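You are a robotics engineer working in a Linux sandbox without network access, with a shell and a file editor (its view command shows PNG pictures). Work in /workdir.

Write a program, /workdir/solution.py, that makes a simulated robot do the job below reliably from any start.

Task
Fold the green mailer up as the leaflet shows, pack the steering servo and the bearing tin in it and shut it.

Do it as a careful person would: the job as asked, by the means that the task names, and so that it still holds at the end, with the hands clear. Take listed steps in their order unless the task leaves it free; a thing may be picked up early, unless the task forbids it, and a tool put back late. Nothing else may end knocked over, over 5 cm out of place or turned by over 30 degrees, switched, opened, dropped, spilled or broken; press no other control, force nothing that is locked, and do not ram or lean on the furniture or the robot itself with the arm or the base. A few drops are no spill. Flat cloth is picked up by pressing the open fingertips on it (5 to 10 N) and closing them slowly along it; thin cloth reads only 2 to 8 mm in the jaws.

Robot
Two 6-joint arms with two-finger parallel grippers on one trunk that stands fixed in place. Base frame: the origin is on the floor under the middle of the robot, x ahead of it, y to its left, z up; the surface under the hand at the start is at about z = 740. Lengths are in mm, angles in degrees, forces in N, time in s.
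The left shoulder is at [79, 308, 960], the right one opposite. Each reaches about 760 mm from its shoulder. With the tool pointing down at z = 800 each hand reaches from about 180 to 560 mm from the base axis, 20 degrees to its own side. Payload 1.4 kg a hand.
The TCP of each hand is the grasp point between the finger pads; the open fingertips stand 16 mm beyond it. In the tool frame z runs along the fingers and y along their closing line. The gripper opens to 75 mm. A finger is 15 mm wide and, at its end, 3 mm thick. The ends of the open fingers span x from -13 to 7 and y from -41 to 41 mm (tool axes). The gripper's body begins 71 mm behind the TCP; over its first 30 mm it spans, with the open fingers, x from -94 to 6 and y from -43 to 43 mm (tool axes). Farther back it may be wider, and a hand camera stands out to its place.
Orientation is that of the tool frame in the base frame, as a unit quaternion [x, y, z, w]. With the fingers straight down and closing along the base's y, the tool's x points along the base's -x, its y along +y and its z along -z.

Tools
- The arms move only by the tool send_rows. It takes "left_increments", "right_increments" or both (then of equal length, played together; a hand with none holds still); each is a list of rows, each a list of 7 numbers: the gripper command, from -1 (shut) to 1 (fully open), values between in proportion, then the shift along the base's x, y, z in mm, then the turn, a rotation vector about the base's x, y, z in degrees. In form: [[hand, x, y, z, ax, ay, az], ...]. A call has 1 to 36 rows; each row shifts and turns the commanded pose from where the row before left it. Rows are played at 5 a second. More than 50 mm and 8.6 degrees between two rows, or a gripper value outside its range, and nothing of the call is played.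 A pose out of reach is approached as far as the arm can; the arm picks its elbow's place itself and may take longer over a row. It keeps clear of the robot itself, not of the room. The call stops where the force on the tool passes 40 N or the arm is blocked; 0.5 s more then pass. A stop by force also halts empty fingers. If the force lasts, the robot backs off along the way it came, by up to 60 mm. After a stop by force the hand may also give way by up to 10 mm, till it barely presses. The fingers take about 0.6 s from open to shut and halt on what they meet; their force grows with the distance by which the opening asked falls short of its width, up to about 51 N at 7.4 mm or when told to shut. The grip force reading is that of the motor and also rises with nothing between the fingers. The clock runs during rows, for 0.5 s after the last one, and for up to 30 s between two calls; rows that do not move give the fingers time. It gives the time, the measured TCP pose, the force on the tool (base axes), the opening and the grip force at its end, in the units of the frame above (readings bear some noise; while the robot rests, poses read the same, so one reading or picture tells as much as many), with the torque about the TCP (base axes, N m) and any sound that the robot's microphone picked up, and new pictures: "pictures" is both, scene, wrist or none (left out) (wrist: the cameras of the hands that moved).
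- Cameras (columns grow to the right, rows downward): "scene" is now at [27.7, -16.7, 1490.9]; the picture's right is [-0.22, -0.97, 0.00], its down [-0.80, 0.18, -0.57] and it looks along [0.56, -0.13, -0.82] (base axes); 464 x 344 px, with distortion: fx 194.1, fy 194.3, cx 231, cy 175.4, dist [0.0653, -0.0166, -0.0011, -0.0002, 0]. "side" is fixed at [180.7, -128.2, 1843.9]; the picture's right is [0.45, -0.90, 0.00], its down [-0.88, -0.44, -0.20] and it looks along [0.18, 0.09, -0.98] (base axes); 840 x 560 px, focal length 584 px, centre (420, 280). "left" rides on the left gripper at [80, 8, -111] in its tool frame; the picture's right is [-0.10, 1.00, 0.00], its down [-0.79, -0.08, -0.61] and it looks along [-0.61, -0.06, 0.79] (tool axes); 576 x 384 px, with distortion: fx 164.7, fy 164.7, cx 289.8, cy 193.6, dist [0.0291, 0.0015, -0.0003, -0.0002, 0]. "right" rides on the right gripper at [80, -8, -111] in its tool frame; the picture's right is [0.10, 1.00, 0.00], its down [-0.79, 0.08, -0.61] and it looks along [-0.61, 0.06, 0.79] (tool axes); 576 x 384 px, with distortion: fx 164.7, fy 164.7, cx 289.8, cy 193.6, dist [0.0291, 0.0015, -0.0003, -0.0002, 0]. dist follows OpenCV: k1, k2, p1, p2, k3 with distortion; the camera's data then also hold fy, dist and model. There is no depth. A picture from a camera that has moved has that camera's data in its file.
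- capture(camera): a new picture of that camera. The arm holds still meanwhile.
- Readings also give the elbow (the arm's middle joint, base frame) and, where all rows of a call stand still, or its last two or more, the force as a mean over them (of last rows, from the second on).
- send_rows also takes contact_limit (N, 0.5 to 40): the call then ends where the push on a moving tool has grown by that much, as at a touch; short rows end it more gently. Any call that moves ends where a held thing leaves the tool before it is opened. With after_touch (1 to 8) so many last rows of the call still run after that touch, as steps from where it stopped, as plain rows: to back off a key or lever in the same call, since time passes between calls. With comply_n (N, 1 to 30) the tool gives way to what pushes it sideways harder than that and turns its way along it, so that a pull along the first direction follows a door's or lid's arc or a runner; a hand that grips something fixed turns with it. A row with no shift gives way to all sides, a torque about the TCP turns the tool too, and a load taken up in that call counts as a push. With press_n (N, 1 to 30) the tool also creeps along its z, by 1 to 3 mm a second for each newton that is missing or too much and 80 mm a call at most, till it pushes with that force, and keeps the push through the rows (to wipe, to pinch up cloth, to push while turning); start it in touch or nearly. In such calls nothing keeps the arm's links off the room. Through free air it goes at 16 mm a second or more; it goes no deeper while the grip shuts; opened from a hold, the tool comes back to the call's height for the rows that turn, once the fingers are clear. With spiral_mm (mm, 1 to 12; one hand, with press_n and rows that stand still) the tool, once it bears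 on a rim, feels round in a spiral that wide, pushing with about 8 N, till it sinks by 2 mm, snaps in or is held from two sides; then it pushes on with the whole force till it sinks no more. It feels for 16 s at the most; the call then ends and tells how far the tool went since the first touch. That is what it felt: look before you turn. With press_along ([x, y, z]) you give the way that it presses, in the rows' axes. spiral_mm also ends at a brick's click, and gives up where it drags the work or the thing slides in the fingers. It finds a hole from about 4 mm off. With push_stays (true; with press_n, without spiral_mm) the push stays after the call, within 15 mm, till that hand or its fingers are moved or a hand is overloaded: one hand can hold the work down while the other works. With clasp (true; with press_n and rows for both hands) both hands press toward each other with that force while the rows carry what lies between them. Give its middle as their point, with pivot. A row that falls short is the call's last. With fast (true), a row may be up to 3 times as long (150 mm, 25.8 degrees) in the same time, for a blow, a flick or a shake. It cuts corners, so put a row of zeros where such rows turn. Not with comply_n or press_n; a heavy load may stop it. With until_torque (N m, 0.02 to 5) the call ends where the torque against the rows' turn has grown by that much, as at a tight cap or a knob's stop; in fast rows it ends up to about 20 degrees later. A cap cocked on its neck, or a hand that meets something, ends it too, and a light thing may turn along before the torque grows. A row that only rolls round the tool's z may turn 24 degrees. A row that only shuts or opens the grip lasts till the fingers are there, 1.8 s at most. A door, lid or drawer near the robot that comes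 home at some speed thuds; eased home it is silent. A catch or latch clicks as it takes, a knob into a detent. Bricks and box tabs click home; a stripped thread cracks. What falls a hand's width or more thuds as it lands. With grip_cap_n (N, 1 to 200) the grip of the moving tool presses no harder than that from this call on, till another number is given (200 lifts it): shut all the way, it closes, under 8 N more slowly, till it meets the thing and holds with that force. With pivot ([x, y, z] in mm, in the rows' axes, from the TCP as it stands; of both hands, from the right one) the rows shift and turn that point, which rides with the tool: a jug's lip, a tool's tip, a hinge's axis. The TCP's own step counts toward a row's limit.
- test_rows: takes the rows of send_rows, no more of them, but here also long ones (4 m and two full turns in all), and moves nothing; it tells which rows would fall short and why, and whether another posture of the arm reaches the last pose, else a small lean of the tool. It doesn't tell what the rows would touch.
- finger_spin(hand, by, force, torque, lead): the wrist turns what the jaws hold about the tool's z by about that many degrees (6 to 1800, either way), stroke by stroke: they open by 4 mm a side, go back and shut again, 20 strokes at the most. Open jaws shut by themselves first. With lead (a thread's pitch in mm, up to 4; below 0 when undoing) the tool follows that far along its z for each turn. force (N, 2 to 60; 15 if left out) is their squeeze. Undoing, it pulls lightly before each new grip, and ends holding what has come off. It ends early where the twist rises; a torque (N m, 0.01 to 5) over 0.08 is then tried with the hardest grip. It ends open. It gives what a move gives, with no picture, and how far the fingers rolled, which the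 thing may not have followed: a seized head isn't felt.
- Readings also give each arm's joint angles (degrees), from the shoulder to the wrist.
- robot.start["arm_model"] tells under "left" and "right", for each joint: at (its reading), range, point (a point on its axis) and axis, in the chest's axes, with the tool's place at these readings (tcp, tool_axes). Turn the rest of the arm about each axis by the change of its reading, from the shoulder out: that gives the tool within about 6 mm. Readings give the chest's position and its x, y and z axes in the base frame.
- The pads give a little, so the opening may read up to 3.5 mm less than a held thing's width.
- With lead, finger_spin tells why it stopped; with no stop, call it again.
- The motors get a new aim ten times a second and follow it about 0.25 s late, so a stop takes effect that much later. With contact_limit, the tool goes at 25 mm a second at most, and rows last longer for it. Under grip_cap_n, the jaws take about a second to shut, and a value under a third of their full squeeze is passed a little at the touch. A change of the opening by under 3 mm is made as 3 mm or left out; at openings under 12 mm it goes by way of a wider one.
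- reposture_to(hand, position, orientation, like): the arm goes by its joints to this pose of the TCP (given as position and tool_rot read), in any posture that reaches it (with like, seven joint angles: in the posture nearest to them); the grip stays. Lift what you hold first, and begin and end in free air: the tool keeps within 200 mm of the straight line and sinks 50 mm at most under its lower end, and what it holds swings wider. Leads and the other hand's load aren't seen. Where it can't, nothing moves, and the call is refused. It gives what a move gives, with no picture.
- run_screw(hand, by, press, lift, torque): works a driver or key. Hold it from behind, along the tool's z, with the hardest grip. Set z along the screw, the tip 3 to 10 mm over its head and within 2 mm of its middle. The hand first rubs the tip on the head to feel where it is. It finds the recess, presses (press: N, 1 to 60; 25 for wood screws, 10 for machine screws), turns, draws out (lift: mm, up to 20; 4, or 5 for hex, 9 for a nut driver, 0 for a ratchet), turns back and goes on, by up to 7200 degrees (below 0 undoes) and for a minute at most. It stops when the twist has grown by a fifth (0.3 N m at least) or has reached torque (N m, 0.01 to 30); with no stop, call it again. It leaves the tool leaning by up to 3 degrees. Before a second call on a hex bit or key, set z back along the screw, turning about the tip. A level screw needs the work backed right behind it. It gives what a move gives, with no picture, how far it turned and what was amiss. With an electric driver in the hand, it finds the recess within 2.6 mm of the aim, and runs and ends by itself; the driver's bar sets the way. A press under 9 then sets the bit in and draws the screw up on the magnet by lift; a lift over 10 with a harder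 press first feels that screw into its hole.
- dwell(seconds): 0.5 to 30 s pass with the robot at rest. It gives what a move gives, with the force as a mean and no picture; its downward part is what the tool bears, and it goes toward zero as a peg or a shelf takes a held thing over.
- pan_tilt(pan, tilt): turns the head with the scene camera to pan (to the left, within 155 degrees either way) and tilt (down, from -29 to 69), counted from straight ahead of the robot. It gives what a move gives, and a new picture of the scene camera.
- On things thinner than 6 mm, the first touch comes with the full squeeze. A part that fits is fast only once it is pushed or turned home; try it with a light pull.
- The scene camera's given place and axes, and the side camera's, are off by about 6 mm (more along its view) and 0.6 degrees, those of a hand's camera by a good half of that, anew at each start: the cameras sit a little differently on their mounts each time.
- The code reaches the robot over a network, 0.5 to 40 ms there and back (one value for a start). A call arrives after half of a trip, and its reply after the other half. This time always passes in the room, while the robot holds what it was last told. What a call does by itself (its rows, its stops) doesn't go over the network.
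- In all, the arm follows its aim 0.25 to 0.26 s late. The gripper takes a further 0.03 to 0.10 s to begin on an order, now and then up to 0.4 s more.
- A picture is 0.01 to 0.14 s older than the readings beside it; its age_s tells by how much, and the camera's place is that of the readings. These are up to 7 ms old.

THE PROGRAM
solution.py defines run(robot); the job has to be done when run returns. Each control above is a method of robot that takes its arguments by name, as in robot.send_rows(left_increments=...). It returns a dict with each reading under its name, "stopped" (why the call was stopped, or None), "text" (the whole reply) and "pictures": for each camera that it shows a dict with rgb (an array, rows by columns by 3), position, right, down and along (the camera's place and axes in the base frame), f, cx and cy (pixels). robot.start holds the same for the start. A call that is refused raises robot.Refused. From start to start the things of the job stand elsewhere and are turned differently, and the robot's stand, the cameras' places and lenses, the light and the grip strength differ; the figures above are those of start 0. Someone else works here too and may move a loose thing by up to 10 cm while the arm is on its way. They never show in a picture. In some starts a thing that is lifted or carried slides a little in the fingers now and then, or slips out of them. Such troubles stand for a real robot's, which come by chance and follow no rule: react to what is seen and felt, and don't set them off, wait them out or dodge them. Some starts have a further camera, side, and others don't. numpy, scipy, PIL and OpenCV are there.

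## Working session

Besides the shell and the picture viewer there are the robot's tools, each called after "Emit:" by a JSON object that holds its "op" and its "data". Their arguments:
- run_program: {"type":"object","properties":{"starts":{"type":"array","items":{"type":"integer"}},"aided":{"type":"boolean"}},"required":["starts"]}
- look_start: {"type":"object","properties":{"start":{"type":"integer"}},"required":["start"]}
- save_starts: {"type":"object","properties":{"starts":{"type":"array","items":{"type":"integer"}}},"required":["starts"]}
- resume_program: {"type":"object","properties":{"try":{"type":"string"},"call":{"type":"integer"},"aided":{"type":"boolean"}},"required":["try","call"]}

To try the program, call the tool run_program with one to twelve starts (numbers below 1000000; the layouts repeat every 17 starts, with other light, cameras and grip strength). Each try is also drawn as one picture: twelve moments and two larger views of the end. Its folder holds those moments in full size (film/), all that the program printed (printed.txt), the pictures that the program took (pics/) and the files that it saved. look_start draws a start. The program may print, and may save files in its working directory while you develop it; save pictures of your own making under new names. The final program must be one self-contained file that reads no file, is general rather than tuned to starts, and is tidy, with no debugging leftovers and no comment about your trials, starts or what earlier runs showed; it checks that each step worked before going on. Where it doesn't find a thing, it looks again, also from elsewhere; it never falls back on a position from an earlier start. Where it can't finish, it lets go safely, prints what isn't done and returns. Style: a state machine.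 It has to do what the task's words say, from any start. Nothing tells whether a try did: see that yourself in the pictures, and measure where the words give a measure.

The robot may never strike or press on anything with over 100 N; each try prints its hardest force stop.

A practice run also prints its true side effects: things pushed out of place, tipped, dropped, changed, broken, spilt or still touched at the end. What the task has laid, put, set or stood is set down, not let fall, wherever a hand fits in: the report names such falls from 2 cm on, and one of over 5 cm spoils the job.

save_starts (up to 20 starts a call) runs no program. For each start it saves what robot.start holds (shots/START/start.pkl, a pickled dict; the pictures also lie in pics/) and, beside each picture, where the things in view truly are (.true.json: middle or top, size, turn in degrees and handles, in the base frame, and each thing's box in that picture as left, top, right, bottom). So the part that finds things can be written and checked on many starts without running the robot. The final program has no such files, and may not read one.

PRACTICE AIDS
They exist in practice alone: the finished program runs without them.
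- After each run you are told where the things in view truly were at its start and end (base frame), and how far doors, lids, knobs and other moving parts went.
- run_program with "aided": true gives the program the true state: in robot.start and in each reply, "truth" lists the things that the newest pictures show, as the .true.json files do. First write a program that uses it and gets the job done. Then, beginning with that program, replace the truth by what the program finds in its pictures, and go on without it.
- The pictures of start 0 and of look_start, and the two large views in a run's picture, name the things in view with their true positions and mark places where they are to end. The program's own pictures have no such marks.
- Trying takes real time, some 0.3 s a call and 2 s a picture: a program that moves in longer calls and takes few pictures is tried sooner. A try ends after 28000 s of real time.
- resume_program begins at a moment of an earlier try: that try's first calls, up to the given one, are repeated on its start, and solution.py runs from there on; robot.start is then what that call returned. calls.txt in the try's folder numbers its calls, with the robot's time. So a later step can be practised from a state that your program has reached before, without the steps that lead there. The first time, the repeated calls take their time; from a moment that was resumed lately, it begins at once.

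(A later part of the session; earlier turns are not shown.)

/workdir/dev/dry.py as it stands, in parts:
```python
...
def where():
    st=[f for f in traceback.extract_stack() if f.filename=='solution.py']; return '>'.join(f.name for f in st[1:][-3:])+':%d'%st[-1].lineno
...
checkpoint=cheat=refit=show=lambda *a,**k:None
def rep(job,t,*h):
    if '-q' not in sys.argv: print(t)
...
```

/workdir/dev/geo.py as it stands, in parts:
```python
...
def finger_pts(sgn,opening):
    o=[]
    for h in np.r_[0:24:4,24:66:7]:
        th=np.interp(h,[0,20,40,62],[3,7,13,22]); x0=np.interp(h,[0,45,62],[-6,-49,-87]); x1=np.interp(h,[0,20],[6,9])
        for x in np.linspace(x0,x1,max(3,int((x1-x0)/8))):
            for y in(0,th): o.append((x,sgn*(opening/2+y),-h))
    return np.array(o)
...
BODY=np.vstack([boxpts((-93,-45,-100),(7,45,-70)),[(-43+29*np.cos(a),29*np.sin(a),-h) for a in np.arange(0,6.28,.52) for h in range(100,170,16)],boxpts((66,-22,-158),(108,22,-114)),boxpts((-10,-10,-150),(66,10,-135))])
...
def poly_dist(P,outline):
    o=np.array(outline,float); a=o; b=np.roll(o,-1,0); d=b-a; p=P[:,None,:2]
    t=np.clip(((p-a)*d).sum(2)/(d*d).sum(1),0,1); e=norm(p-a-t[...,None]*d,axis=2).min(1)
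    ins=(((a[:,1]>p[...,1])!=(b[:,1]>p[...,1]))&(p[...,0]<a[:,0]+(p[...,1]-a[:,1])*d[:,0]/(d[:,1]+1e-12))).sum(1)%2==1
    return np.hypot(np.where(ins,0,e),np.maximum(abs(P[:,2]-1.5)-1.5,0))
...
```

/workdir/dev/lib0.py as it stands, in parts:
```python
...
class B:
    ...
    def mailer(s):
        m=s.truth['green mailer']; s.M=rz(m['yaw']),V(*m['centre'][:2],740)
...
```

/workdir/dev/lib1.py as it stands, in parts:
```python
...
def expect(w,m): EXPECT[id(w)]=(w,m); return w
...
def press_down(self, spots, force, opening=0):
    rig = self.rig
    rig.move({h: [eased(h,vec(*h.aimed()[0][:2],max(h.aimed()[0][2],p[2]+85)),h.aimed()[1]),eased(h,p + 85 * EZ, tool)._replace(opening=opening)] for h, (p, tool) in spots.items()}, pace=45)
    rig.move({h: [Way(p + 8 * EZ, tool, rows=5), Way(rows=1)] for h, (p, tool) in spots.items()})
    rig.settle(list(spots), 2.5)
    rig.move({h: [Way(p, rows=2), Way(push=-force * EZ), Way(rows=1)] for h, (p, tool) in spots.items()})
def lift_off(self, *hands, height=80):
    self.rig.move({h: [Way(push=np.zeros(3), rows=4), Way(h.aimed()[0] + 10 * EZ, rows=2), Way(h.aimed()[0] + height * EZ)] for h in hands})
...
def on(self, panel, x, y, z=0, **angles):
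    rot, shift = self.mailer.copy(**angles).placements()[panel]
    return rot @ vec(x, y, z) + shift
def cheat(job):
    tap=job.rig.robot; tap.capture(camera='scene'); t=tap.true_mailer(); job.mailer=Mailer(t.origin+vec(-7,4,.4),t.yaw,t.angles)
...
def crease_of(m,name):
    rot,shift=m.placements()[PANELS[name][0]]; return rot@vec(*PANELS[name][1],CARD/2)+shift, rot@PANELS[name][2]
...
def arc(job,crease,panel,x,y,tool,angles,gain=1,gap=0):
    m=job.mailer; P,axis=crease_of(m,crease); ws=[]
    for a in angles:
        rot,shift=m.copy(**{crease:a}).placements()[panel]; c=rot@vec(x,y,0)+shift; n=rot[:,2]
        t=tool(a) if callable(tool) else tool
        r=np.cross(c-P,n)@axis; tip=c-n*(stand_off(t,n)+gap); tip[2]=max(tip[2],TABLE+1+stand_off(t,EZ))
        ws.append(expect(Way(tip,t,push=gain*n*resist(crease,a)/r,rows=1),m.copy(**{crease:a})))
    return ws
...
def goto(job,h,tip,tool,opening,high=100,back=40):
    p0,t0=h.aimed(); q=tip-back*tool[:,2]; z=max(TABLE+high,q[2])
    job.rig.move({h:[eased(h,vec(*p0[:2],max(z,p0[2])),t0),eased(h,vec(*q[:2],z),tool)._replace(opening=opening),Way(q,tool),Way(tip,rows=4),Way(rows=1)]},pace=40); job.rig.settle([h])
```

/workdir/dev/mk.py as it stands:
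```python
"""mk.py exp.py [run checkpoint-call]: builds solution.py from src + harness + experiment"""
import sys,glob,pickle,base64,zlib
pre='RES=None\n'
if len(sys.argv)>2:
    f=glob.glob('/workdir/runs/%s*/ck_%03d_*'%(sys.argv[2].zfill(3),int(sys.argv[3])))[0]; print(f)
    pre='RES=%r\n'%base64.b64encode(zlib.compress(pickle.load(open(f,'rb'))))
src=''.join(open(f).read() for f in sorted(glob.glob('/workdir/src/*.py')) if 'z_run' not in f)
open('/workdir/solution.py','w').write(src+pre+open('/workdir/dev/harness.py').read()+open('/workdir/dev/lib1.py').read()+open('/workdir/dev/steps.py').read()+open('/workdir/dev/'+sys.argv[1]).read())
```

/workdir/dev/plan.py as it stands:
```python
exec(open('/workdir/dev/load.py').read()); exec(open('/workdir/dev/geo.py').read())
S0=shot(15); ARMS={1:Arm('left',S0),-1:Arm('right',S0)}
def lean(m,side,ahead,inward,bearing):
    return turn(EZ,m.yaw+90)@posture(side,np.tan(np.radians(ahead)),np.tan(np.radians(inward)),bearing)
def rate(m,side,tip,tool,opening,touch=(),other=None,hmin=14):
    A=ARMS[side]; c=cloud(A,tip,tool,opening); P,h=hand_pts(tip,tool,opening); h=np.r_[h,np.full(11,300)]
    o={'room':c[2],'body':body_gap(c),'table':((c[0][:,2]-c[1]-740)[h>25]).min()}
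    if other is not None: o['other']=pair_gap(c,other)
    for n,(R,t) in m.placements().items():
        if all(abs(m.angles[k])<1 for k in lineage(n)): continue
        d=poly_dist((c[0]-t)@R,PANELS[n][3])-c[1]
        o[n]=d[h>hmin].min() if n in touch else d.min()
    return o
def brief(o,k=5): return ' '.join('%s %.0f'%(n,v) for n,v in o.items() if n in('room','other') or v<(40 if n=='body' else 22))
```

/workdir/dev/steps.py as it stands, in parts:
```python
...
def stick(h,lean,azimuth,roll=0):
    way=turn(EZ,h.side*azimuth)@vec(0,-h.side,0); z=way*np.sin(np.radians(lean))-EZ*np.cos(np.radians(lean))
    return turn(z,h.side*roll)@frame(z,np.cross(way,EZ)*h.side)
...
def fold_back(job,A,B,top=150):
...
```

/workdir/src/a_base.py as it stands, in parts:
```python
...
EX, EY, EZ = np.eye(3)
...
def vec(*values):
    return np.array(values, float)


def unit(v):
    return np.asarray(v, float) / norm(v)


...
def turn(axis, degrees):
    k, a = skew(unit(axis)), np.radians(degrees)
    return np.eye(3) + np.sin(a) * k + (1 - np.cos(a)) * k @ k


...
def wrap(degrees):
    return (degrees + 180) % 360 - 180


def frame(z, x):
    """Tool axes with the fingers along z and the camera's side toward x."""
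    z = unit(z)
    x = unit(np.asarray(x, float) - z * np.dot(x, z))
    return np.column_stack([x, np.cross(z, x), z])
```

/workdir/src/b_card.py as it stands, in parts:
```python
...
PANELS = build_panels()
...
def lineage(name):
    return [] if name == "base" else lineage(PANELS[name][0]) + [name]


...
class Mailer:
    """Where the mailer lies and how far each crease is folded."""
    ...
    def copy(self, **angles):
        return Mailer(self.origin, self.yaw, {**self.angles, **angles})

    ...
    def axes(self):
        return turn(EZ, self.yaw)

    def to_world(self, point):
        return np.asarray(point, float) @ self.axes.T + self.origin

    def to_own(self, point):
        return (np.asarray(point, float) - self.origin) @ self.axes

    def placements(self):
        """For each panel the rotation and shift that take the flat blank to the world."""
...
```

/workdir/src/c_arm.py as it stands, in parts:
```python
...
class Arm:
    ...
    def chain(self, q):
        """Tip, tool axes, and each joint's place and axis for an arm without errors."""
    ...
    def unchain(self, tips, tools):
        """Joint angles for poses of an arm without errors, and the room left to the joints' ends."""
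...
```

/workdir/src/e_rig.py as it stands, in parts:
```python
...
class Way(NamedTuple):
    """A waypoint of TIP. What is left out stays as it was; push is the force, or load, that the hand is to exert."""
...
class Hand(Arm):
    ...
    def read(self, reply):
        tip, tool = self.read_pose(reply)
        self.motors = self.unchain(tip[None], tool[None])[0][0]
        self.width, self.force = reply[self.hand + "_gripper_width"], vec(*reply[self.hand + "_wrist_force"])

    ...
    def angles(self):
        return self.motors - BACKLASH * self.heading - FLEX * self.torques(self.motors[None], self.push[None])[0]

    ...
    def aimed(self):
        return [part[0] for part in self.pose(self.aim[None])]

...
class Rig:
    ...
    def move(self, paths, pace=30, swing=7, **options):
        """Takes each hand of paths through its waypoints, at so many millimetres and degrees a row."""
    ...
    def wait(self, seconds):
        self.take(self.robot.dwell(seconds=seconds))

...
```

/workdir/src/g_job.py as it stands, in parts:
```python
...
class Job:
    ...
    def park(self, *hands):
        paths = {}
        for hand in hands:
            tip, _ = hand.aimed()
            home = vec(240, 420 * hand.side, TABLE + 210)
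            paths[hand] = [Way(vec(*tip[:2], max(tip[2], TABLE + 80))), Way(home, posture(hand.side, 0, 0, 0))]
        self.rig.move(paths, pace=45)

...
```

View /workdir/runs/033_start15/film.png

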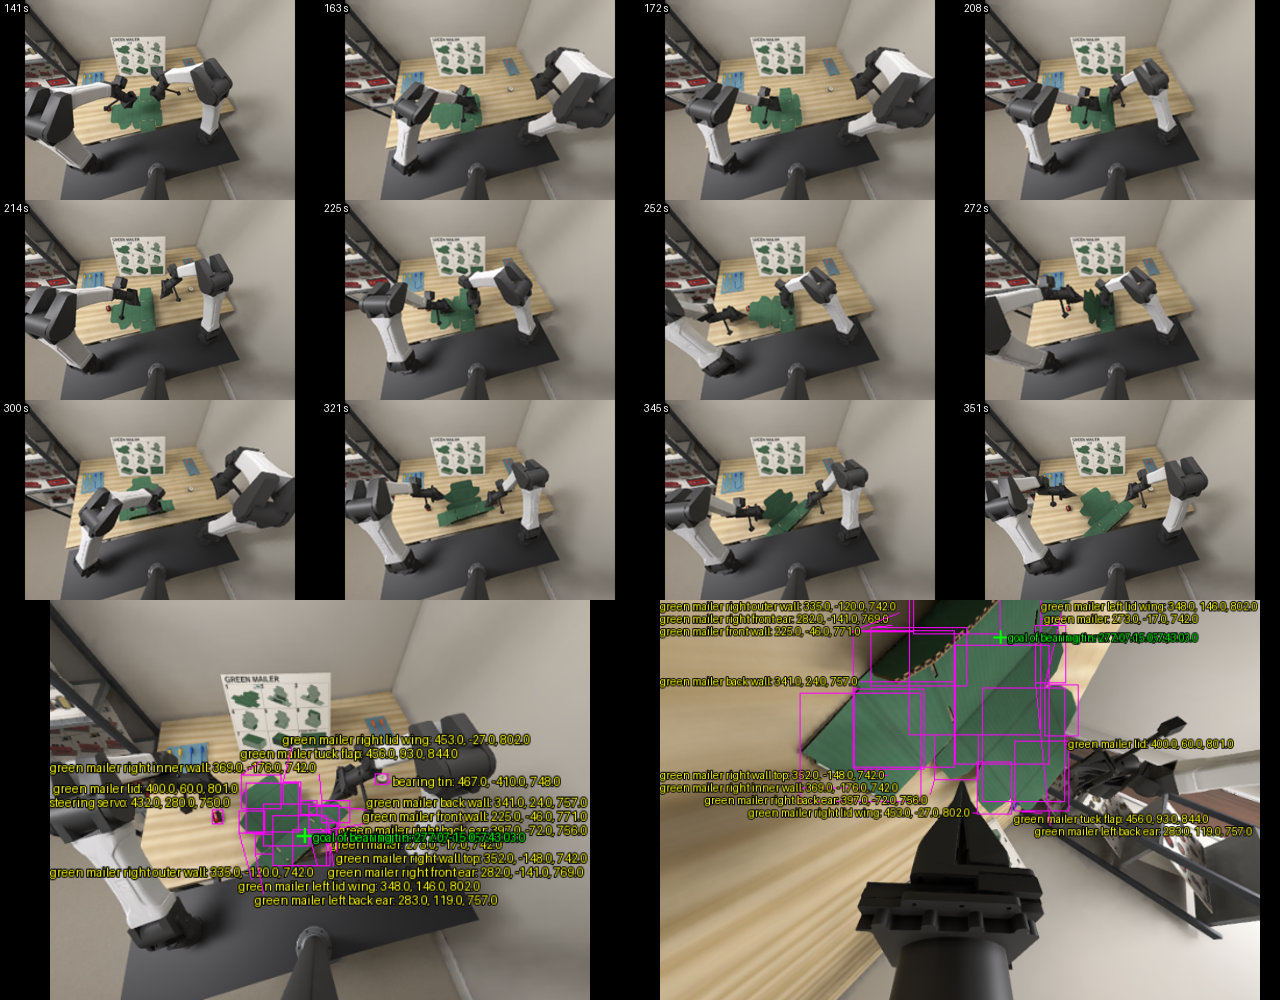

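```bash
cd /workdir && cat runs/033_start15/printed.txt | head -60
```

```text
146 grip  R(-21,-53,36) e(3,4,2) r(1,-1,0) F(1,-1,3) w2 | front=89 Rbackear=1 M(357,-3,741) -6 t0
149 lifted  R(-21,-20,98) e(3,-9,0) r(-2,-0,0) F(-1,-8,-2) w2 L(-2,87,5) e(-2,-1,2) r(-2,0,0) F(-0,2,17) w0 | Ltop=-6 back=35 front=74 Rbackear=1 M(359,7,773) -6 t35
153 free  R(-24,-54,119) e(0,1,4) r(1,1,0) F(-0,0,-2) w31 | Louter=1 Ltop=-1 Linner=-1 back=15 front=83 Router=1 Rbackear=1 M(358,-1,756) -6 t15
156 pressed  R(11,24,2) e(-4,2,-1) r(1,1,0) F(0,2,14) w0 L(-12,293,10) e(3,3,-0) r(0,-0,0) F(-2,-2,2) w0 | Ltop=-1 Linner=-1 back=15 front=83 Rbackear=1 M(357,-3,741) -6 t0
163 under  L(8,237,6) e(-3,-1,1) r(-1,0,-0) F(2,2,-4) w0 | Ltop=-1 Linner=-1 back=15 front=83 Rbackear=1 M(357,-3,741) -6 t0
165 raised  L(10,116,169) e(0,1,0) r(1,-0,0) F(0,2,-2) w0 | Ltop=-1 Linner=-1 back=64 front=83 lid=10 Rbackear=1 tuck=3 M(357,-4,741) -6 t0
168 off  L(-9,284,101) e(6,4,1) r(1,-1,1) F(-3,-2,1) w0 | Ltop=-1 Linner=-1 back=32 front=83 lid=1 Rbackear=1 tuck=1 M(357,-4,741) -6 t0
180 grip  L(20,-60,40) e(-2,-1,-2) r(-0,0,-0) F(-1,0,4) w3 | Ltop=-1 Linner=-1 back=31 front=90 Rbackear=1 tuck=1 M(357,-10,741) -7 t0
182 turned  L(23,-58,41) e(1,1,-2) r(0,-0,0) F(3,2,-2) w3 | Linner=-1 back=30 front=89 Rbackear=1 tuck=1 M(358,-6,742) -90 t0
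190 under  L(-108,172,35) e(-0,-3,2) r(0,0,-1) F(-0,5,-2) w0 | Linner=-1 back=30 front=85 Rbackear=1 tuck=1 M(359,-6,741) -90 t0
192 a88  L(-111,68,120) e(-3,1,-5) r(-0,0,0) F(-3,5,-2) w0 | Linner=-1 back=64 front=85 Llidwing=8 lid=5 Router=2 Rtop=3 tuck=1 M(337,-4,753) -82 t5
194 a146  L(-111,-47,68) e(-3,-1,-8) r(-0,2,1) F(-3,2,1) w0 | Linner=-1 back=60 front=85 Llidwing=2 lid=4 Rtop=1 tuck=1 M(269,-18,742) -58 t0
196 held  L(-110,-48,66) e(-2,-2,-9) r(-0,2,0) F(-2,1,1) w0 | Linner=-1 back=60 front=85 Llidwing=2 lid=3 Rtop=1 tuck=1 M(269,-18,742) -57 t0
198 off  L(-179,100,130) e(-1,4,1) r(0,1,1) F(2,-4,1) w0 | Linner=-1 back=32 front=85 Llidwing=1 lid=1 Rtop=1 tuck=1 M(273,-17,741) -59 t0
```

```bash
cd /workdir && cat > dev/x17.py <<'E'
def experiment(job):
    cheat(job); A,B=job.left,job.right
    job.rig.move({A:[Way(vec(300,200,900),A.aimed()[1])]})
    fold_back(job,A,B); cheat(job); checkpoint(job,'walls')
E
python3 dev/mk.py x17.py 33 184 && python3 dev/dry.py -q
```

```text
/workdir/runs/033_start15/ck_184_square.pkl
   fold_back:892 n30 L.wingL 0@29
   fold_back:894 n14 L.wingL 0@7
   fold_back:894 n12 L.lid 1@9; L.wingL 0@3
   fold_back:894 n12 L.lid 1@0; L.wingL 0@0; R.back_earR 8@8; R.wingR 7@6
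   fold_back:897 n16 L.lid 1@5; L.wingL 0@5; R.back_earR 8@0; R.wingR 7@1
```

Emit:
{"op": "resume_program", "data": {"try": "033_start15", "call": 184, "aided": true}}

```text
start 15: the program ran to its end; ended at 355 s after 20 calls; force stops 0; side effects: none; picture: runs/034_start15/film.png
truly, at the start (base frame, mm): green mailer middle [364.0, -44.0, 741.0], turned -73.0 degrees; steering servo middle [481.0, 223.0, 750.0], turned -75.0 degrees; green mailer inside top [367.0, -43.0, 743.0], turned -73.0 degrees; bearing tin middle [467.0, -410.0, 748.0], turned -74.0 degrees; green mailer left outer wall middle [328.0, 71.0, 741.0], turned to -0.0 degrees (shut 90.0, open 0.0); green mailer left wall top middle [318.0, 102.0, 741.0], turned to 0.0 degrees (shut 90.0, open 0.0); green mailer left inner wall middle [308.0, 133.0, 741.0], turned to 0.0 degrees (shut 90.0, open 0.0); green mailer left back ear middle [409.0, 86.0, 741.0], turned to 0.0 degrees (shut 90.0, open 0.0); green mailer left front ear middle [252.0, 37.0, 741.0], turned to -0.0 degrees (shut 90.0, open 0.0); green mailer back wall middle [443.0, -19.0, 741.0], turned to -0.0 degrees (shut 90.0, open 0.0); green mailer front wall middle [284.0, -69.0, 741.0], turned to 0.0 degrees (shut 90.0, open 0.0); green mailer left lid wing middle [492.0, 102.0, 741.0], turned to 0.0 degrees (shut 90.0, open 0.0); green mailer lid middle [521.0, 5.0, 741.0], turned to -0.0 degrees (shut 90.0, open 0.0); green mailer right outer wall middle [400.0, -159.0, 741.0], turned to -0.0 degrees (shut 90.0, open 0.0); green mailer right back ear middle [475.0, -126.0, 741.0], turned to 0.0 degrees (shut 90.0, open 0.0); green mailer right front ear middle [318.0, -175.0, 741.0], turned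 to -0.0 degrees (shut 90.0, open 0.0)
truly, at the end (base frame, mm): green mailer middle [355.0, -5.0, 741.0], turned -88.0 degrees; steering servo middle [432.0, 280.0, 750.0], turned -169.0 degrees; green mailer inside top [359.0, -5.0, 743.0], turned -88.0 degrees; bearing tin middle [467.0, -410.0, 748.0], turned -74.0 degrees; green mailer right front ear middle [301.0, -118.0, 769.0], turned to -0.6 degrees (shut 90.0, open 0.0); green mailer right outer wall middle [359.0, -126.0, 741.0], turned to -0.0 degrees (shut 90.0, open 0.0); green mailer right wall top middle [359.0, -159.0, 742.0], turned to 0.8 degrees (shut 90.0, open 0.0); green mailer left lid wing middle [415.0, 97.0, 853.0], turned to 1.3 degrees (shut 90.0, open 0.0); green mailer right back ear middle [416.0, -115.0, 769.0], turned to -0.6 degrees (shut 90.0, open 0.0); green mailer right inner wall middle [360.0, -191.0, 742.0], turned to -0.0 degrees (shut 90.0, open 0.0); green mailer right lid wing middle [421.0, -105.0, 853.0], turned to 0.5 degrees (shut 90.0, open 0.0); green mailer left back ear middle [410.0, 107.0, 769.0], turned to -0.6 degrees (shut 90.0, open 0.0); green mailer front wall middle [299.0, -7.0, 771.0], turned to 84.5 degrees (shut 90.0, open 0.0); green mailer back wall middle [413.0, -4.0, 771.0], turned to 83.4 degrees (shut 90.0, open 0.0); green mailer lid middle [418.0, -4.0, 853.0], turned to 4.4 degrees (shut 90.0, open 0.0); green mailer left inner wall middle [350.0, 180.0, 742.0], turned to -0.4 degrees (shut 90.0, open 0.0)
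truly, parts that move: green mailer left outer wall turns from 90 (shut) to 0 (open) degrees: -0 at the start, -0.1 to 0.8 on the way, 0.3 at the end; green mailer left wall top turns from 90 (shut) to 0 (open) degrees: 0 at the start, -5.9 to 0 on the way, -0.2 at the end; green mailer left inner wall turns from 90 (shut) to 0 (open) degrees: 0 at the start, -1.4 to 0 on the way, -0.4 at the end; green mailer left back ear turns from 90 (shut) to 0 (open) degrees: 0 at the start, -10.7 to 0.3 on the way, -0.6 at the end; green mailer left front ear turns from 90 (shut) to 0 (open) degrees: -0 at the start, -0.6 to -0 on the way, -0.6 at the end; green mailer back wall turns from 90 (shut) to 0 (open) degrees: -0 at the start, -0 to 108.6 on the way, 83.4 at the end; green mailer front wall turns from 90 (shut) to 0 (open) degrees: 0 at the start, 0 to 90.4 on the way, 84.5 at the end; green mailer left lid wing turns from 90 (shut) to 0 (open) degrees: 0 at the start, 0 to 13.5 on the way, 1.3 at the end
192 under  L(-103,169,39) e(-3,1,7) r(1,0,-0) F(-1,2,-1) w0 | back=30 front=85 Llidwing=2 Router=1 Rbackear=1 tuck=1 M(359,-6,744) -90 t1
194 a68  L(-101,106,97) e(-4,-0,-11) r(-0,1,0) F(-2,6,-3) w0 | back=61 front=85 Llidwing=14 lid=4 Router=2 Rtop=1 tuck=1 M(359,-6,746) -90 t3
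196 a110  L(-53,19,107) e(-3,-2,-8) r(-0,1,0) F(-1,4,-2) w0 | back=109 front=85 Llidwing=1 lid=5 Rbackear=-1 Rtop=1 tuck=1 M(356,-5,742) -89 t0
198 a150  L(-52,-42,66) e(-2,4,1) r(1,0,0) F(-2,1,6) w0 | Lbackear=-6 back=109 front=84 Llidwing=1 lid=16 Rbackear=-6 Rtop=1 tuck=1 M(356,-5,741) -89 t0
200 held  L(-52,-44,64) e(-2,2,-1) r(0,0,0) F(-3,1,3) w0 | Lbackear=-11 back=109 front=84 Llidwing=1 lid=15 Rbackear=-11 Rtop=1 tuck=1 M(355,-5,741) -88 t0
202 off  L(-163,99,122) e(-3,1,0) r(-0,0,0) F(2,-3,0) w0 | back=83 front=84 Llidwing=1 lid=15 Rtop=1 tuck=1 M(355,-5,741) -88 t0
```

```bash
cd /workdir
ls runs/034_start15; cat dev/load.py
cat > dev/orient.py <<'E'
"""offline search of tool orientations"""
exec(open('/workdir/dev/plan.py').read())
from scipy.ndimage import distance_transform_edt
def card_points(m,skip=()):
    out=[]
    for n,(R_,t) in m.placements().items():
        if n in skip or all(abs(m.angles[k])<1 for k in lineage(n)): continue
        o=np.array(PANELS[n][3]); g=np.stack(np.meshgrid(np.arange(o[:,0].min(),o[:,0].max()+1,1.5),np.arange(o[:,1].min(),o[:,1].max()+1,1.5),[1.5]),-1).reshape(-1,3)
        g=g[poly_dist(g,PANELS[n][3])<.01]; out.append(m.to_own(g@R_.T+t))
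    return np.vstack(out)
LO=vec(-330,-250,-20); PITCH=2.5; SH=(265,220,130)
def field(m,extra=None):
    P=card_points(m); P=P if extra is None else np.vstack([P,extra]); occ=np.ones(SH,bool); i=np.clip(np.round((P-LO)/PITCH).astype(int),0,np.array(SH)-1); occ[tuple(i.T)]=False
    return (distance_transform_edt(occ)*PITCH-1.5).astype(np.float32)
def pose_of(side,out,back,roll):
    "mailer-frame tool for a hand leaning 'out' toward its own side and 'back' toward the robot; roll 0: camera to the robot, 90: camera outward"
    z=unit([side*np.tan(np.radians(out)),np.tan(np.radians(back)),-1]); sw=np.cross(-EZ,z); Rw=turn(sw,np.degrees(np.arccos(-z[2]))) if norm(sw)>1e-6 else np.eye(3)
    return Rw@frame(-EZ,turn(EZ,-side*roll)@-EY)
GRID=np.array([(o,b,r) for o in range(-30,66,5) for b in range(-30,61,5) for r in range(-180,180,10) if np.hypot(np.tan(np.radians(o)),np.tan(np.radians(b)))<2.2])
TOOLS={s:np.array([pose_of(s,*g) for g in GRID]) for s in(1,-1)}
def angular(m,side,tip,opening,F=None,finger=0,idx=None,rmin=14):
    "tip in mailer frame (of the finger on the tool's +y side if finger=1...). Gives least angular clearance (deg) per orientation"
    F=field(m) if F is None else F; T=TOOLS[side] if idx is None else TOOLS[side][idx]
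    P=np.vstack([finger_pts(1,opening),finger_pts(-1,opening),BODY]); P=P-vec(0,finger*opening/2,0); r=norm(P,axis=1); P,r=P[r>rmin],r[r>rmin]; P=P.astype(np.float32); res=[]
    for k in range(0,len(T),1000):
        W=np.einsum('nij,pj->npi',T[k:k+1000].astype(np.float32),P)+np.float32(tip); i=np.clip(np.round((W-LO)/PITCH).astype(int),0,np.array(SH)-1)
        d=np.minimum(F[i[...,0],i[...,1],i[...,2]],W[...,2]-3); res.append(np.degrees((d-1)/r).min(1))
    return np.concatenate(res)
def reach(m,side,tip,idx,opening=0,finger=0):
    T=m.axes@TOOLS[side][idx]; A=ARMS[side]; tips=m.to_world(tip)-T[:,:,1]*finger*opening/2
    q,room=A.unchain(tips,T); P=A.chain(q)[2]; W=np.einsum('nij,pj->npi',T,BODY[::2])+tips[:,None]
    C=np.concatenate([W,P[:,3:6]],1); r=np.r_[np.zeros(W.shape[1]),40,36,32]; u=C[...,0]-170; v=np.maximum(C[...,2]-895,870-C[...,2])
    return room,(np.hypot(np.maximum(u,0),np.maximum(v,0))+np.minimum(np.maximum(u,v),0)-r).min(1)
def score(m,side,tip,opening=0,finger=0,xs=(340,385),rmin=14,extra=None):
    c=angular(m,side,tip,opening,field(m,extra),finger,rmin=rmin); idx=np.where(c>min(2,c.max()-4))[0]; s=np.full(len(GRID),-99.); s[idx]=c[idx]
    for x in xs:
        k=Mailer([x,m.origin[1],740],m.yaw,m.angles); room,body=reach(k,side,tip,idx,opening,finger); s[idx]=np.minimum(s[idx],np.minimum(room*1.2,body/2.5))
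    return s
def top(s,n=6):
    s=s.copy(); o=[]
    for _ in range(n):
        i=s.argmax()
        if s[i]<-50: break
        o.append('%s %.0f'%(tuple(int(v) for v in GRID[i]),s[i])); d=abs(GRID-GRID[i]); s[(d[:,0]<=12)&(d[:,1]<=12)&(abs(wrap(d[:,2]))<=30)]=-99
    return ' | '.join(o)
def state(**a): return Mailer([360,0,740],-90).copy(**a)
def own_point(m,panel,x,y,z):
    R_,t=m.placements()[panel]; return m.to_own(R_@vec(x,y,z)+t)
E
cat > tmp/o1.py <<'E'
exec(open('/workdir/dev/orient.py').read())
import time
for ear,y in(('front_earR',-68),('back_earR',68)):
    allS=[]
    for a in(0,45,90,120,150):
        t0=time.time(); m=state(front=84,back=84,lid=4,**{ear:a}); tip=own_point(m,ear,127,y,-5); s=score(m,-1,tip); allS.append(s); print(ear,a,tip.round(),top(s,5),round(time.time()-t0))
    print('  all',top(np.min(allS,0)))
E
python3 tmp/o1.py
```

```text
calls.txt
ck_204_walls.pkl
film
film.png
log.pkl
pics
printed.txt
solution.py
import glob,pickle,sys,time
for f in sorted(glob.glob('/workdir/src/*.py')): exec(compile(open(f).read(),f,'exec'))
np.set_printoptions(precision=1,suppress=True,linewidth=170)
def shot(n): return pickle.load(open(f'/workdir/shots/{n}/start.pkl','rb'))
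def things(n):
    import json; o={}
    for f in glob.glob(f'/workdir/shots/{n}/pics/*.true.json'):
        for t in json.load(open(f))['things']: o[t['name']]=t
    return o
front_earR 0 [127. -62.  15.] (40, 25, 100) 6 | (10, 25, 90) 4 | (25, 25, 90) 4 | (5, 25, -80) 3 | (-5, 25, 90) 2 2
front_earR 45 [120. -32.  18.] (45, 15, 130) 13 | (30, 15, 140) 12 | (10, 45, -40) 11 | (55, 25, -10) 10 | (45, 0, 130) 9 1
front_earR 90 [ 94. -16.  20.] (40, 35, -10) 13 | (55, 35, -10) 10 | (40, 10, -30) 10 | (30, -5, -90) 9 | (30, 10, -80) 9 1
front_earR 120 [ 73. -18.  19.] (35, -5, -80) 8 | (60, 30, 0) 7 | (45, 20, -30) 6 | (40, 25, 40) 5 | (35, 10, -70) 4 2
front_earR 150 [ 56. -30.  18.] (30, -15, -80) 9 | (40, 0, 70) 6 | (40, -20, 90) 5 | (15, -20, -90) 4 | (25, -5, 70) 3 2
  all 
back_earR 0 [127.  62.  15.] (25, -30, -100) 8 | (40, -30, 70) 4 | (55, -30, 50) 4 | (10, -25, -90) 4 | (40, 15, -20) 3 2
back_earR 45 [120.  32.  18.] (55, -5, 10) 11 | (55, -20, 20) 10 | (55, 10, 0) 9 | (25, -30, -100) 8 | (30, -20, -40) 6 2
back_earR 90 [94. 16. 20.] (45, 40, -30) 13 | (35, 20, -50) 9 | (20, 45, -20) 8 | (35, 5, -90) 7 | (50, 25, -20) 7 1
back_earR 120 [73. 18. 19.] (30, 10, 130) 9 | (30, 20, -80) 8 | (55, 45, -30) 7 | (20, 45, -10) 6 | (45, 5, 140) 6 1
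back_earR 150 [56. 30. 18.] (25, 25, 100) 8 | (20, 30, -80) 6 | (40, 30, 90) 5 | (35, 50, -20) 4 | (25, 10, 140) 4 1
  all 
```

```bash
cd /workdir && cat >> dev/steps.py <<'E'
def slant(job,h,out,back,roll):
    z=unit([h.side*np.tan(np.radians(out)),np.tan(np.radians(back)),-1]); x=turn(EZ,-h.side*roll)@-EY
    return job.mailer.axes@frame(z,x-(x@z)/(1-z[2])*(z-EZ))
def sd(h): return 'L' if h.side>0 else 'R'
def hold_base(job,B,force=15,x=20):
    press_down(job,{B:(job.mailer.to_world([-B.side*x,0,3]),slant(job,B,35,0,90))},force)
def fold_ear(job,A,wall,top=138):
    rig=job.rig; m=job.mailer; name=wall+'_ear'+sd(A); s=-A.side; e=1 if wall=='back' else -1
    tl=lambda a: slant(job,A,np.interp(a,[30,90],[28,36]),e*np.interp(a,[20,90,135],[-22,3,12]),-88)
    ways=lambda As,gain=1,gap=0: arc(job,name,name,s*125,e*72,tl,As,gain,gap)
    w=ways([0],0,9)[0]
    return ways,w,name
def ears(job,A,B,top=138):
    rig=job.rig; m=job.mailer; s=-A.side
    hold_base(job,B)
    for wall,e in(('back',1),('front',-1)):
        ways,w,name=fold_ear(job,A,wall)
        out=m.axes[:,0]*s*45
        if wall=='back': goto(job,A,w.tip+out,w.tool,0,high=60,back=10)
        else: rig.move({A:[Way(w.tip+out+10*EZ,w.tool),Way(w.tip+out)]})
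        rig.move({A:[Way(w.tip,rows=4),Way(rows=1)]}); rep(job,'at',A)
        for As in(np.arange(0,91,6),np.linspace(96,top,8)):
            rig.move({A:ways(As)+[Way(rows=2)]}); m.angles[name]=As[-1]; rep(job,name+'%.0f'%As[-1],A)
        rig.wait(12)
        ws=ways(np.arange(top-8,59,-10),0)
        rig.move({A:ws+[Way(ws[-1].tip+out*1.3+10*EZ)]}); m.angles[name]=78; rep(job,'off',A)
    lift_off(job,B,height=90)
def crack_side(job,A,B,top=38):
    rig=job.rig; m=job.mailer; s=-A.side; name='outer'+sd(A)
    press_down(job,{A:(m.to_world([s*128,-5,3]),stick(A,52,8))},18)
    t0=slant(job,B,15,0,90); p=on(job,'front',-s*50,-113+24,1.5); P,axis=crease_of(m,name)
    goto(job,B,p-36*t0[:,2],t0,40,back=25)
    rig.move({B:[Way(p,rows=4),Way(opening=0,rows=2),Way(rows=4)]}); rep(job,'grip',B)
    def way(a,f):
        q=P+turn(-axis,a)@(p-P); return Way(q,turn(-axis,.3*a)@t0,push=f*unit(np.cross(-axis,q-P)),rows=1)
    rig.move({B:[way(a,np.interp(a,[0,16,28],[0,2.5,1])) for a in np.arange(2,top+1,2.5)]+[Way(rows=2)]}); rep(job,'lifted',B,A)
    rig.wait(4)
    rig.move({B:[way(a,0) for a in np.linspace(top-4,15,5)]+[Way(opening=30,rows=3)]}); q,t=B.aimed()
    rig.move({B:[Way(q-45*t[:,2])],A:[Way(push=np.zeros(3),rows=4),Way(m.to_world([s*140,-5,45]),rows=4),Way(m.to_world([s*220,-5,110]))]}); m.angles[name]=14; rep(job,'free',B,A)
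def roll_side(job,A,B):
    rig=job.rig; m=job.mailer; s=-A.side; o,t,i=[k+sd(A) for k in('outer','top','inner')]; out=s*m.axes[:,0]
    hold_base(job,B,12)
    def way(a,gain=1):
        k=m.copy(**{o:min(a,91),t:np.clip(a-91,0,90),i:max(a-181,0)}); rot,shift=k.placements()[i]; n=rot[:,2]; c=rot@vec(s*197,-4,0)+shift
        tool=slant(job,A,np.interp(a,[30,90,150,185,235],[50,42,35,20,0]),np.interp(a,[25,70],[8,32]),np.interp(a,[90,200],[-10,0]))
        y=tool[:,1]*np.sign(tool[:,1]@out); pad=c-n*(6*abs(tool[:,0]@n)+max(0,-3*y@n))
        wide=np.interp(a,[45,95],[0,72]); room=(92.2+np.interp(a,[180,215],[14,0])-s*m.to_own(pad)[0])/(y@out)
        w=wide if a<150 else np.clip(room,0,72)
        f=np.interp(a,[10,90,112,125,180,200,215,240],[.3,1,3.5,1.8,2.5,4,2.5,0])
        return expect(Way(pad+y*w/2,tool,w,push=gain*f*n*(1 if a<181 else EZ),rows=1),k)
    a0=m.angles[o]; w=way(a0-7)
    goto(job,A,w.tip+45*out,w.tool,0,high=70,back=10); rig.move({A:[Way(w.tip,rows=5),Way(rows=1)]}); rep(job,'under',A)
    for As in(np.linspace(a0-3,90,22),np.linspace(95,135,9),np.linspace(140,185,10),np.linspace(191,240,9),np.linspace(246,270,5)):
        ws=[way(a) for a in As]; rig.move({A:ws+[Way(rows=2)]}); m.angles.update(EXPECT[id(ws[-1])][1].angles); rep(job,'a%.0f'%As[-1],A)
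        if As[-1]==185: lift_off(job,B,height=70); rig.move({B:[Way(m.to_world([-s*150,0,130]))]})
    rig.move({A:[Way(opening=0,rows=3),Way(rows=3)]}); rep(job,'pinched',A)
    rig.move({A:[Way(opening=35,rows=3)]}); rep(job,'opened',A); q,tool=A.aimed()
    rig.move({A:[Way(q+70*EZ)]}); rep(job,'off',A)
E
cat > dev/x18.py <<'E'
def experiment(job):
    cheat(job); L,R=job.left,job.right; job.mailer.angles.update(back=84,lid=4,back_earL=0,back_earR=0)
    job.park(L,R)
    ears(job,R,L); job.park(L,R); cheat(job); checkpoint(job,'earsR')
    ears(job,L,R); job.park(L,R); cheat(job); checkpoint(job,'earsL')
    crack_side(job,R,L); job.park(L,R); cheat(job); checkpoint(job,'crackR')
    roll_side(job,R,L); job.park(L,R); cheat(job); checkpoint(job,'rollR')
E
python3 dev/mk.py x18.py 34 204 && python3 dev/dry.py
```

```text
/workdir/runs/034_start15/ck_204_walls.pkl
   ears>hold_base>press_down:743 n6 L.tuck -1@4
   ears>hold_base>press_down:745 n7 L.tuck -1@1
   ears>goto:803 n21 L.tuck -1@0
   ears:919 n5 L.tuck -1@0
at
   ears:921 n18 L.tuck -1@0; R.lid 6@6; R.tuck 5@10; R.back_earR 5@0; R.wingR 6@8
back_earR90
   ears:921 n10 L.tuck -1@0; R.wingR 0@7
back_earR138
   ears:924 n10 L.tuck -1@0; R.tuck 5@7; R.wingR 4@0
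off
   ears:918 n5 L.tuck -1@0; R.body 25@4; R.J3 4@4
   ears:919 n5 L.tuck -1@0; R.J3 4@1; R.body 25@0
at
   ears:921 n18 L.tuck -1@0; R.front_earR 6@0
front_earR90
   ears:921 n10 L.tuck -1@0
front_earR138
   ears:924 n10 L.tuck -1@0
off
   ears>lift_off:747 n9 L.tuck -1@0
   ears>hold_base>press_down:743 n6 R.tuck -4@4
   ears>hold_base>press_down:745 n7 R.lid 5@1; R.tuck -4@1
   ears>goto:803 n21 R.lid 5@0; R.tuck -4@0
   ears:919 n5 R.lid 5@0; R.tuck -4@0
at
   ears:921 n18 L.lid 7@6; L.tuck 5@10; L.back_earL 5@0; L.wingL 6@8; R.lid 5@0; R.tuck -4@0
back_earL90
   ears:921 n10 L.J6 1@7; L.wingL 0@7; R.lid 5@0; R.tuck -4@0
back_earL138
   ears:924 n10 L.J6 2@0; L.tuck 5@7; L.wingL 3@2; R.lid 5@0; R.tuck -4@0
off
   ears:918 n5 R.lid 5@0; R.tuck -4@0
   ears:919 n5 L.body 25@3; R.lid 5@0; R.tuck -4@0; L.J6 1@3
at
   ears:921 n18 L.J6 2@0; L.front_earL 6@0; R.lid 5@0; R.tuck -4@0
front_earL90
   ears:921 n10 R.lid 5@0; R.tuck -4@0
front_earL138
   ears:924 n10 R.lid 5@0; R.tuck -4@0
off
   ears>lift_off:747 n9 R.lid 5@0; R.tuck -4@0
   crack_side:931 n10 L.front 4@5
grip
lifted
free
   roll_side>hold_base>press_down:743 n6 L.tuck -1@4
   roll_side>hold_base>press_down:745 n6 L.tuck -1@1
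   roll_side>goto:803 n16 L.tuck -1@0
   roll_side:950 n6 L.tuck -1@0; R.innerR 5@4
under
   roll_side:952 n24 L.tuck -1@0; R.body 11@21
a90
   roll_side:952 n11 L.tuck -1@0; R.body 4@8
a135
   roll_side:952 n12 L.tuck -1@0; R.body -5@7; pair 34@9
a185
   roll_side>lift_off:747 n9 L.tuck -1@0; pair 16@4
   roll_side:952 n11 R.body -0@1; R.outerR 1@8; R.topR 3@8; R.front_earR 0@5
a240
   roll_side:952 n7 R.body 19@0; R.outerR 1@4; R.topR 1@4; R.innerR 0@4; R.front_earR 0@0
a270
   roll_side:954 n6 R.body 22@0; R.outerR 0@0; R.topR 0@0; R.innerR 0@0; R.front_earR 0@0
pinched
   roll_side:955 n3 R.body 22@0; R.outerR 2@0; R.topR 1@0; R.innerR 0@0; R.front_earR 0@0
opened
   roll_side:956 n3 R.body -6@1
off
   park:651 n15 R.body 3@0
```

```bash
cd /workdir && python3 - <<'E'
s=open('dev/steps.py').read()
s=s.replace("job.mailer.to_world([-B.side*x,0,3]),slant(job,B,35,0,90))","job.mailer.to_world([-B.side*x,10,3]),slant(job,B,35,12,88))")
s=s.replace("e*np.interp(a,[20,90,135],[-22,3,12]),-88)","np.interp(a,[20,90,135],[-20,5,17] if e>0 else [22,0,-12]),-78)")
s=s.replace("if As[-1]==185: lift_off(job,B,height=70); rig.move({B:[Way(m.to_world([-s*150,0,130]))]})","if As[-1]==170: back_off(job,B,170)")
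s=s.replace("np.linspace(140,185,10),np.linspace(191,240,9)","np.linspace(140,170,7),np.linspace(175,200,6),np.linspace(206,240,7)")
s=s.replace("np.interp(a,[25,70],[8,32])","np.interp(a,[25,70],[8,25])").replace("vec(s*197,-4,0)","vec(s*197,-8,0)")
s=s.replace("    lift_off(job,B,height=90)\n","    back_off(job,B,120)\n")
s+='''def back_off(job,h,by):
    p,t=h.aimed(); job.rig.move({h:[Way(push=np.zeros(3),rows=3),Way(p+15*EZ,rows=2),Way(p+15*EZ-by*t[:,2])]})
'''
open('dev/steps.py','w').write(s)
E
cat > dev/x18.py <<'E'
def experiment(job):
    cheat(job); L,R=job.left,job.right; job.mailer.angles.update(back=84,lid=4,back_earL=0,back_earR=0)
    job.park(L,R)
    m=job.mailer; p=on(job,'front',-25,-113+22,1.5); t=slant(job,L,10,0,90); goto(job,L,p-34*t[:,2],t,40,back=25)
    job.rig.move({L:[Way(p,rows=4),Way(opening=0,rows=2),Way(rows=4)]})
    k=Mailer([400,0,m.origin[2]],-90,m.angles); q=k.to_world(m.to_own(p)); job.rig.move({L:[Way(q,k.axes@m.axes.T@t,rows=8),Way(rows=2),Way(opening=25,rows=3),Way(q-45*t[:,2])]}); job.mailer=k
    job.park(L); cheat(job); checkpoint(job,'placed')
    ears(job,R,L); job.park(L,R); cheat(job); checkpoint(job,'earsR')
    ears(job,L,R); job.park(L,R); cheat(job); checkpoint(job,'earsL')
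    crack_side(job,R,L); job.park(L,R); cheat(job); checkpoint(job,'crackR')
    roll_side(job,R,L); job.park(L,R); cheat(job); checkpoint(job,'rollR')
E
python3 dev/mk.py x18.py 34 204 && python3 dev/dry.py -q
```

```text
/workdir/runs/034_start15/ck_204_walls.pkl
   :963 n10 L.front 7@5
   :964 n15 L.front 7@0; L.tuck 8@7
   ears:921 n18 R.lid 6@5; R.tuck 5@7; R.back_earR 6@0; R.wingR 5@15
   ears:921 n10 R.wingR 4@7
   ears:924 n10 R.wingR 5@4
   ears:921 n18 R.front_earR 6@0
   ears:921 n18 L.lid 6@5; L.tuck 5@7; L.back_earL 6@0; L.wingL 5@15
   ears:921 n10 L.wingL 4@7
   ears:924 n10 L.wingL 5@4
   ears:921 n18 L.front_earL 6@0
   crack_side:931 n10 L.front 4@5
   roll_side:950 n6 R.innerR 5@4
   roll_side:952 n9 pair 40@6
   roll_side>back_off:958 n11 pair 16@2
   roll_side:952 n9 R.outerR 1@6; R.topR 3@6; R.front_earR 0@3
   roll_side:952 n7 R.outerR 1@4; R.topR 1@4; R.innerR 0@4; R.front_earR 0@0
   roll_side:954 n6 R.outerR 0@0; R.topR 0@0; R.innerR 0@0; R.front_earR 0@0
   roll_side:955 n3 R.outerR 2@0; R.topR 1@0; R.innerR 0@0; R.front_earR 0@0
```

```bash
cd /workdir && python3 - <<'E'
s=open('dev/steps.py').read()
s=s.replace("hold_base(job,B,12)","hold_base(job,B,10,30)")
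s=s.replace("np.interp(a,[30,90,150,185,235],[50,42,35,20,0])","np.interp(a,[30,90,165,200,240],[50,42,38,15,0])")
s=s.replace("if As[-1]==170:","if As[-1]==165:").replace("np.linspace(140,170,7),np.linspace(175,200,6)","np.linspace(140,165,6),np.linspace(169,200,9)")
s=s.replace("Way(p+15*EZ,rows=2),Way(p+15*EZ-by*t[:,2])","Way(p+6*EZ,rows=1),Way(p+6*EZ-by*t[:,2])")
open('dev/steps.py','w').write(s)
E
python3 dev/mk.py x18.py 34 204 && python3 dev/dry.py -q | grep -v ears:
```

```text
/workdir/runs/034_start15/ck_204_walls.pkl
   :963 n10 L.front 7@5
   :964 n15 L.front 7@0; L.tuck 8@7
   crack_side:931 n10 L.front 4@5
   roll_side:950 n6 R.innerR 5@4
   roll_side:952 n8 R.wingR 4@5
   roll_side>back_off:958 n10 R.wingR 4@0; pair 32@2
   roll_side:952 n11 R.wingR 5@0
   roll_side:952 n9 R.outerR 1@6; R.topR 3@6; R.front_earR 0@3
   roll_side:952 n7 R.outerR 1@4; R.topR 1@4; R.innerR 0@4; R.front_earR 0@0
   roll_side:954 n6 R.outerR 0@0; R.topR 0@0; R.innerR 0@0; R.front_earR 0@0
   roll_side:955 n3 R.outerR 2@0; R.topR 1@0; R.innerR 0@0; R.front_earR 0@0
```

```bash
cd /workdir && sed -i 's/np.interp(a,\[25,70\],\[8,25\])/np.interp(a,[25,70],[8,30])/' dev/steps.py && python3 dev/mk.py x18.py 34 204 && python3 dev/dry.py -q | grep -v ears: | grep -v outerR
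```

```text
/workdir/runs/034_start15/ck_204_walls.pkl
   :963 n10 L.front 7@5
   :964 n15 L.front 7@0; L.tuck 8@7
   crack_side:931 n10 L.front 4@5
   roll_side:950 n6 R.innerR 5@4
   roll_side>back_off:958 n10 pair 31@2
```

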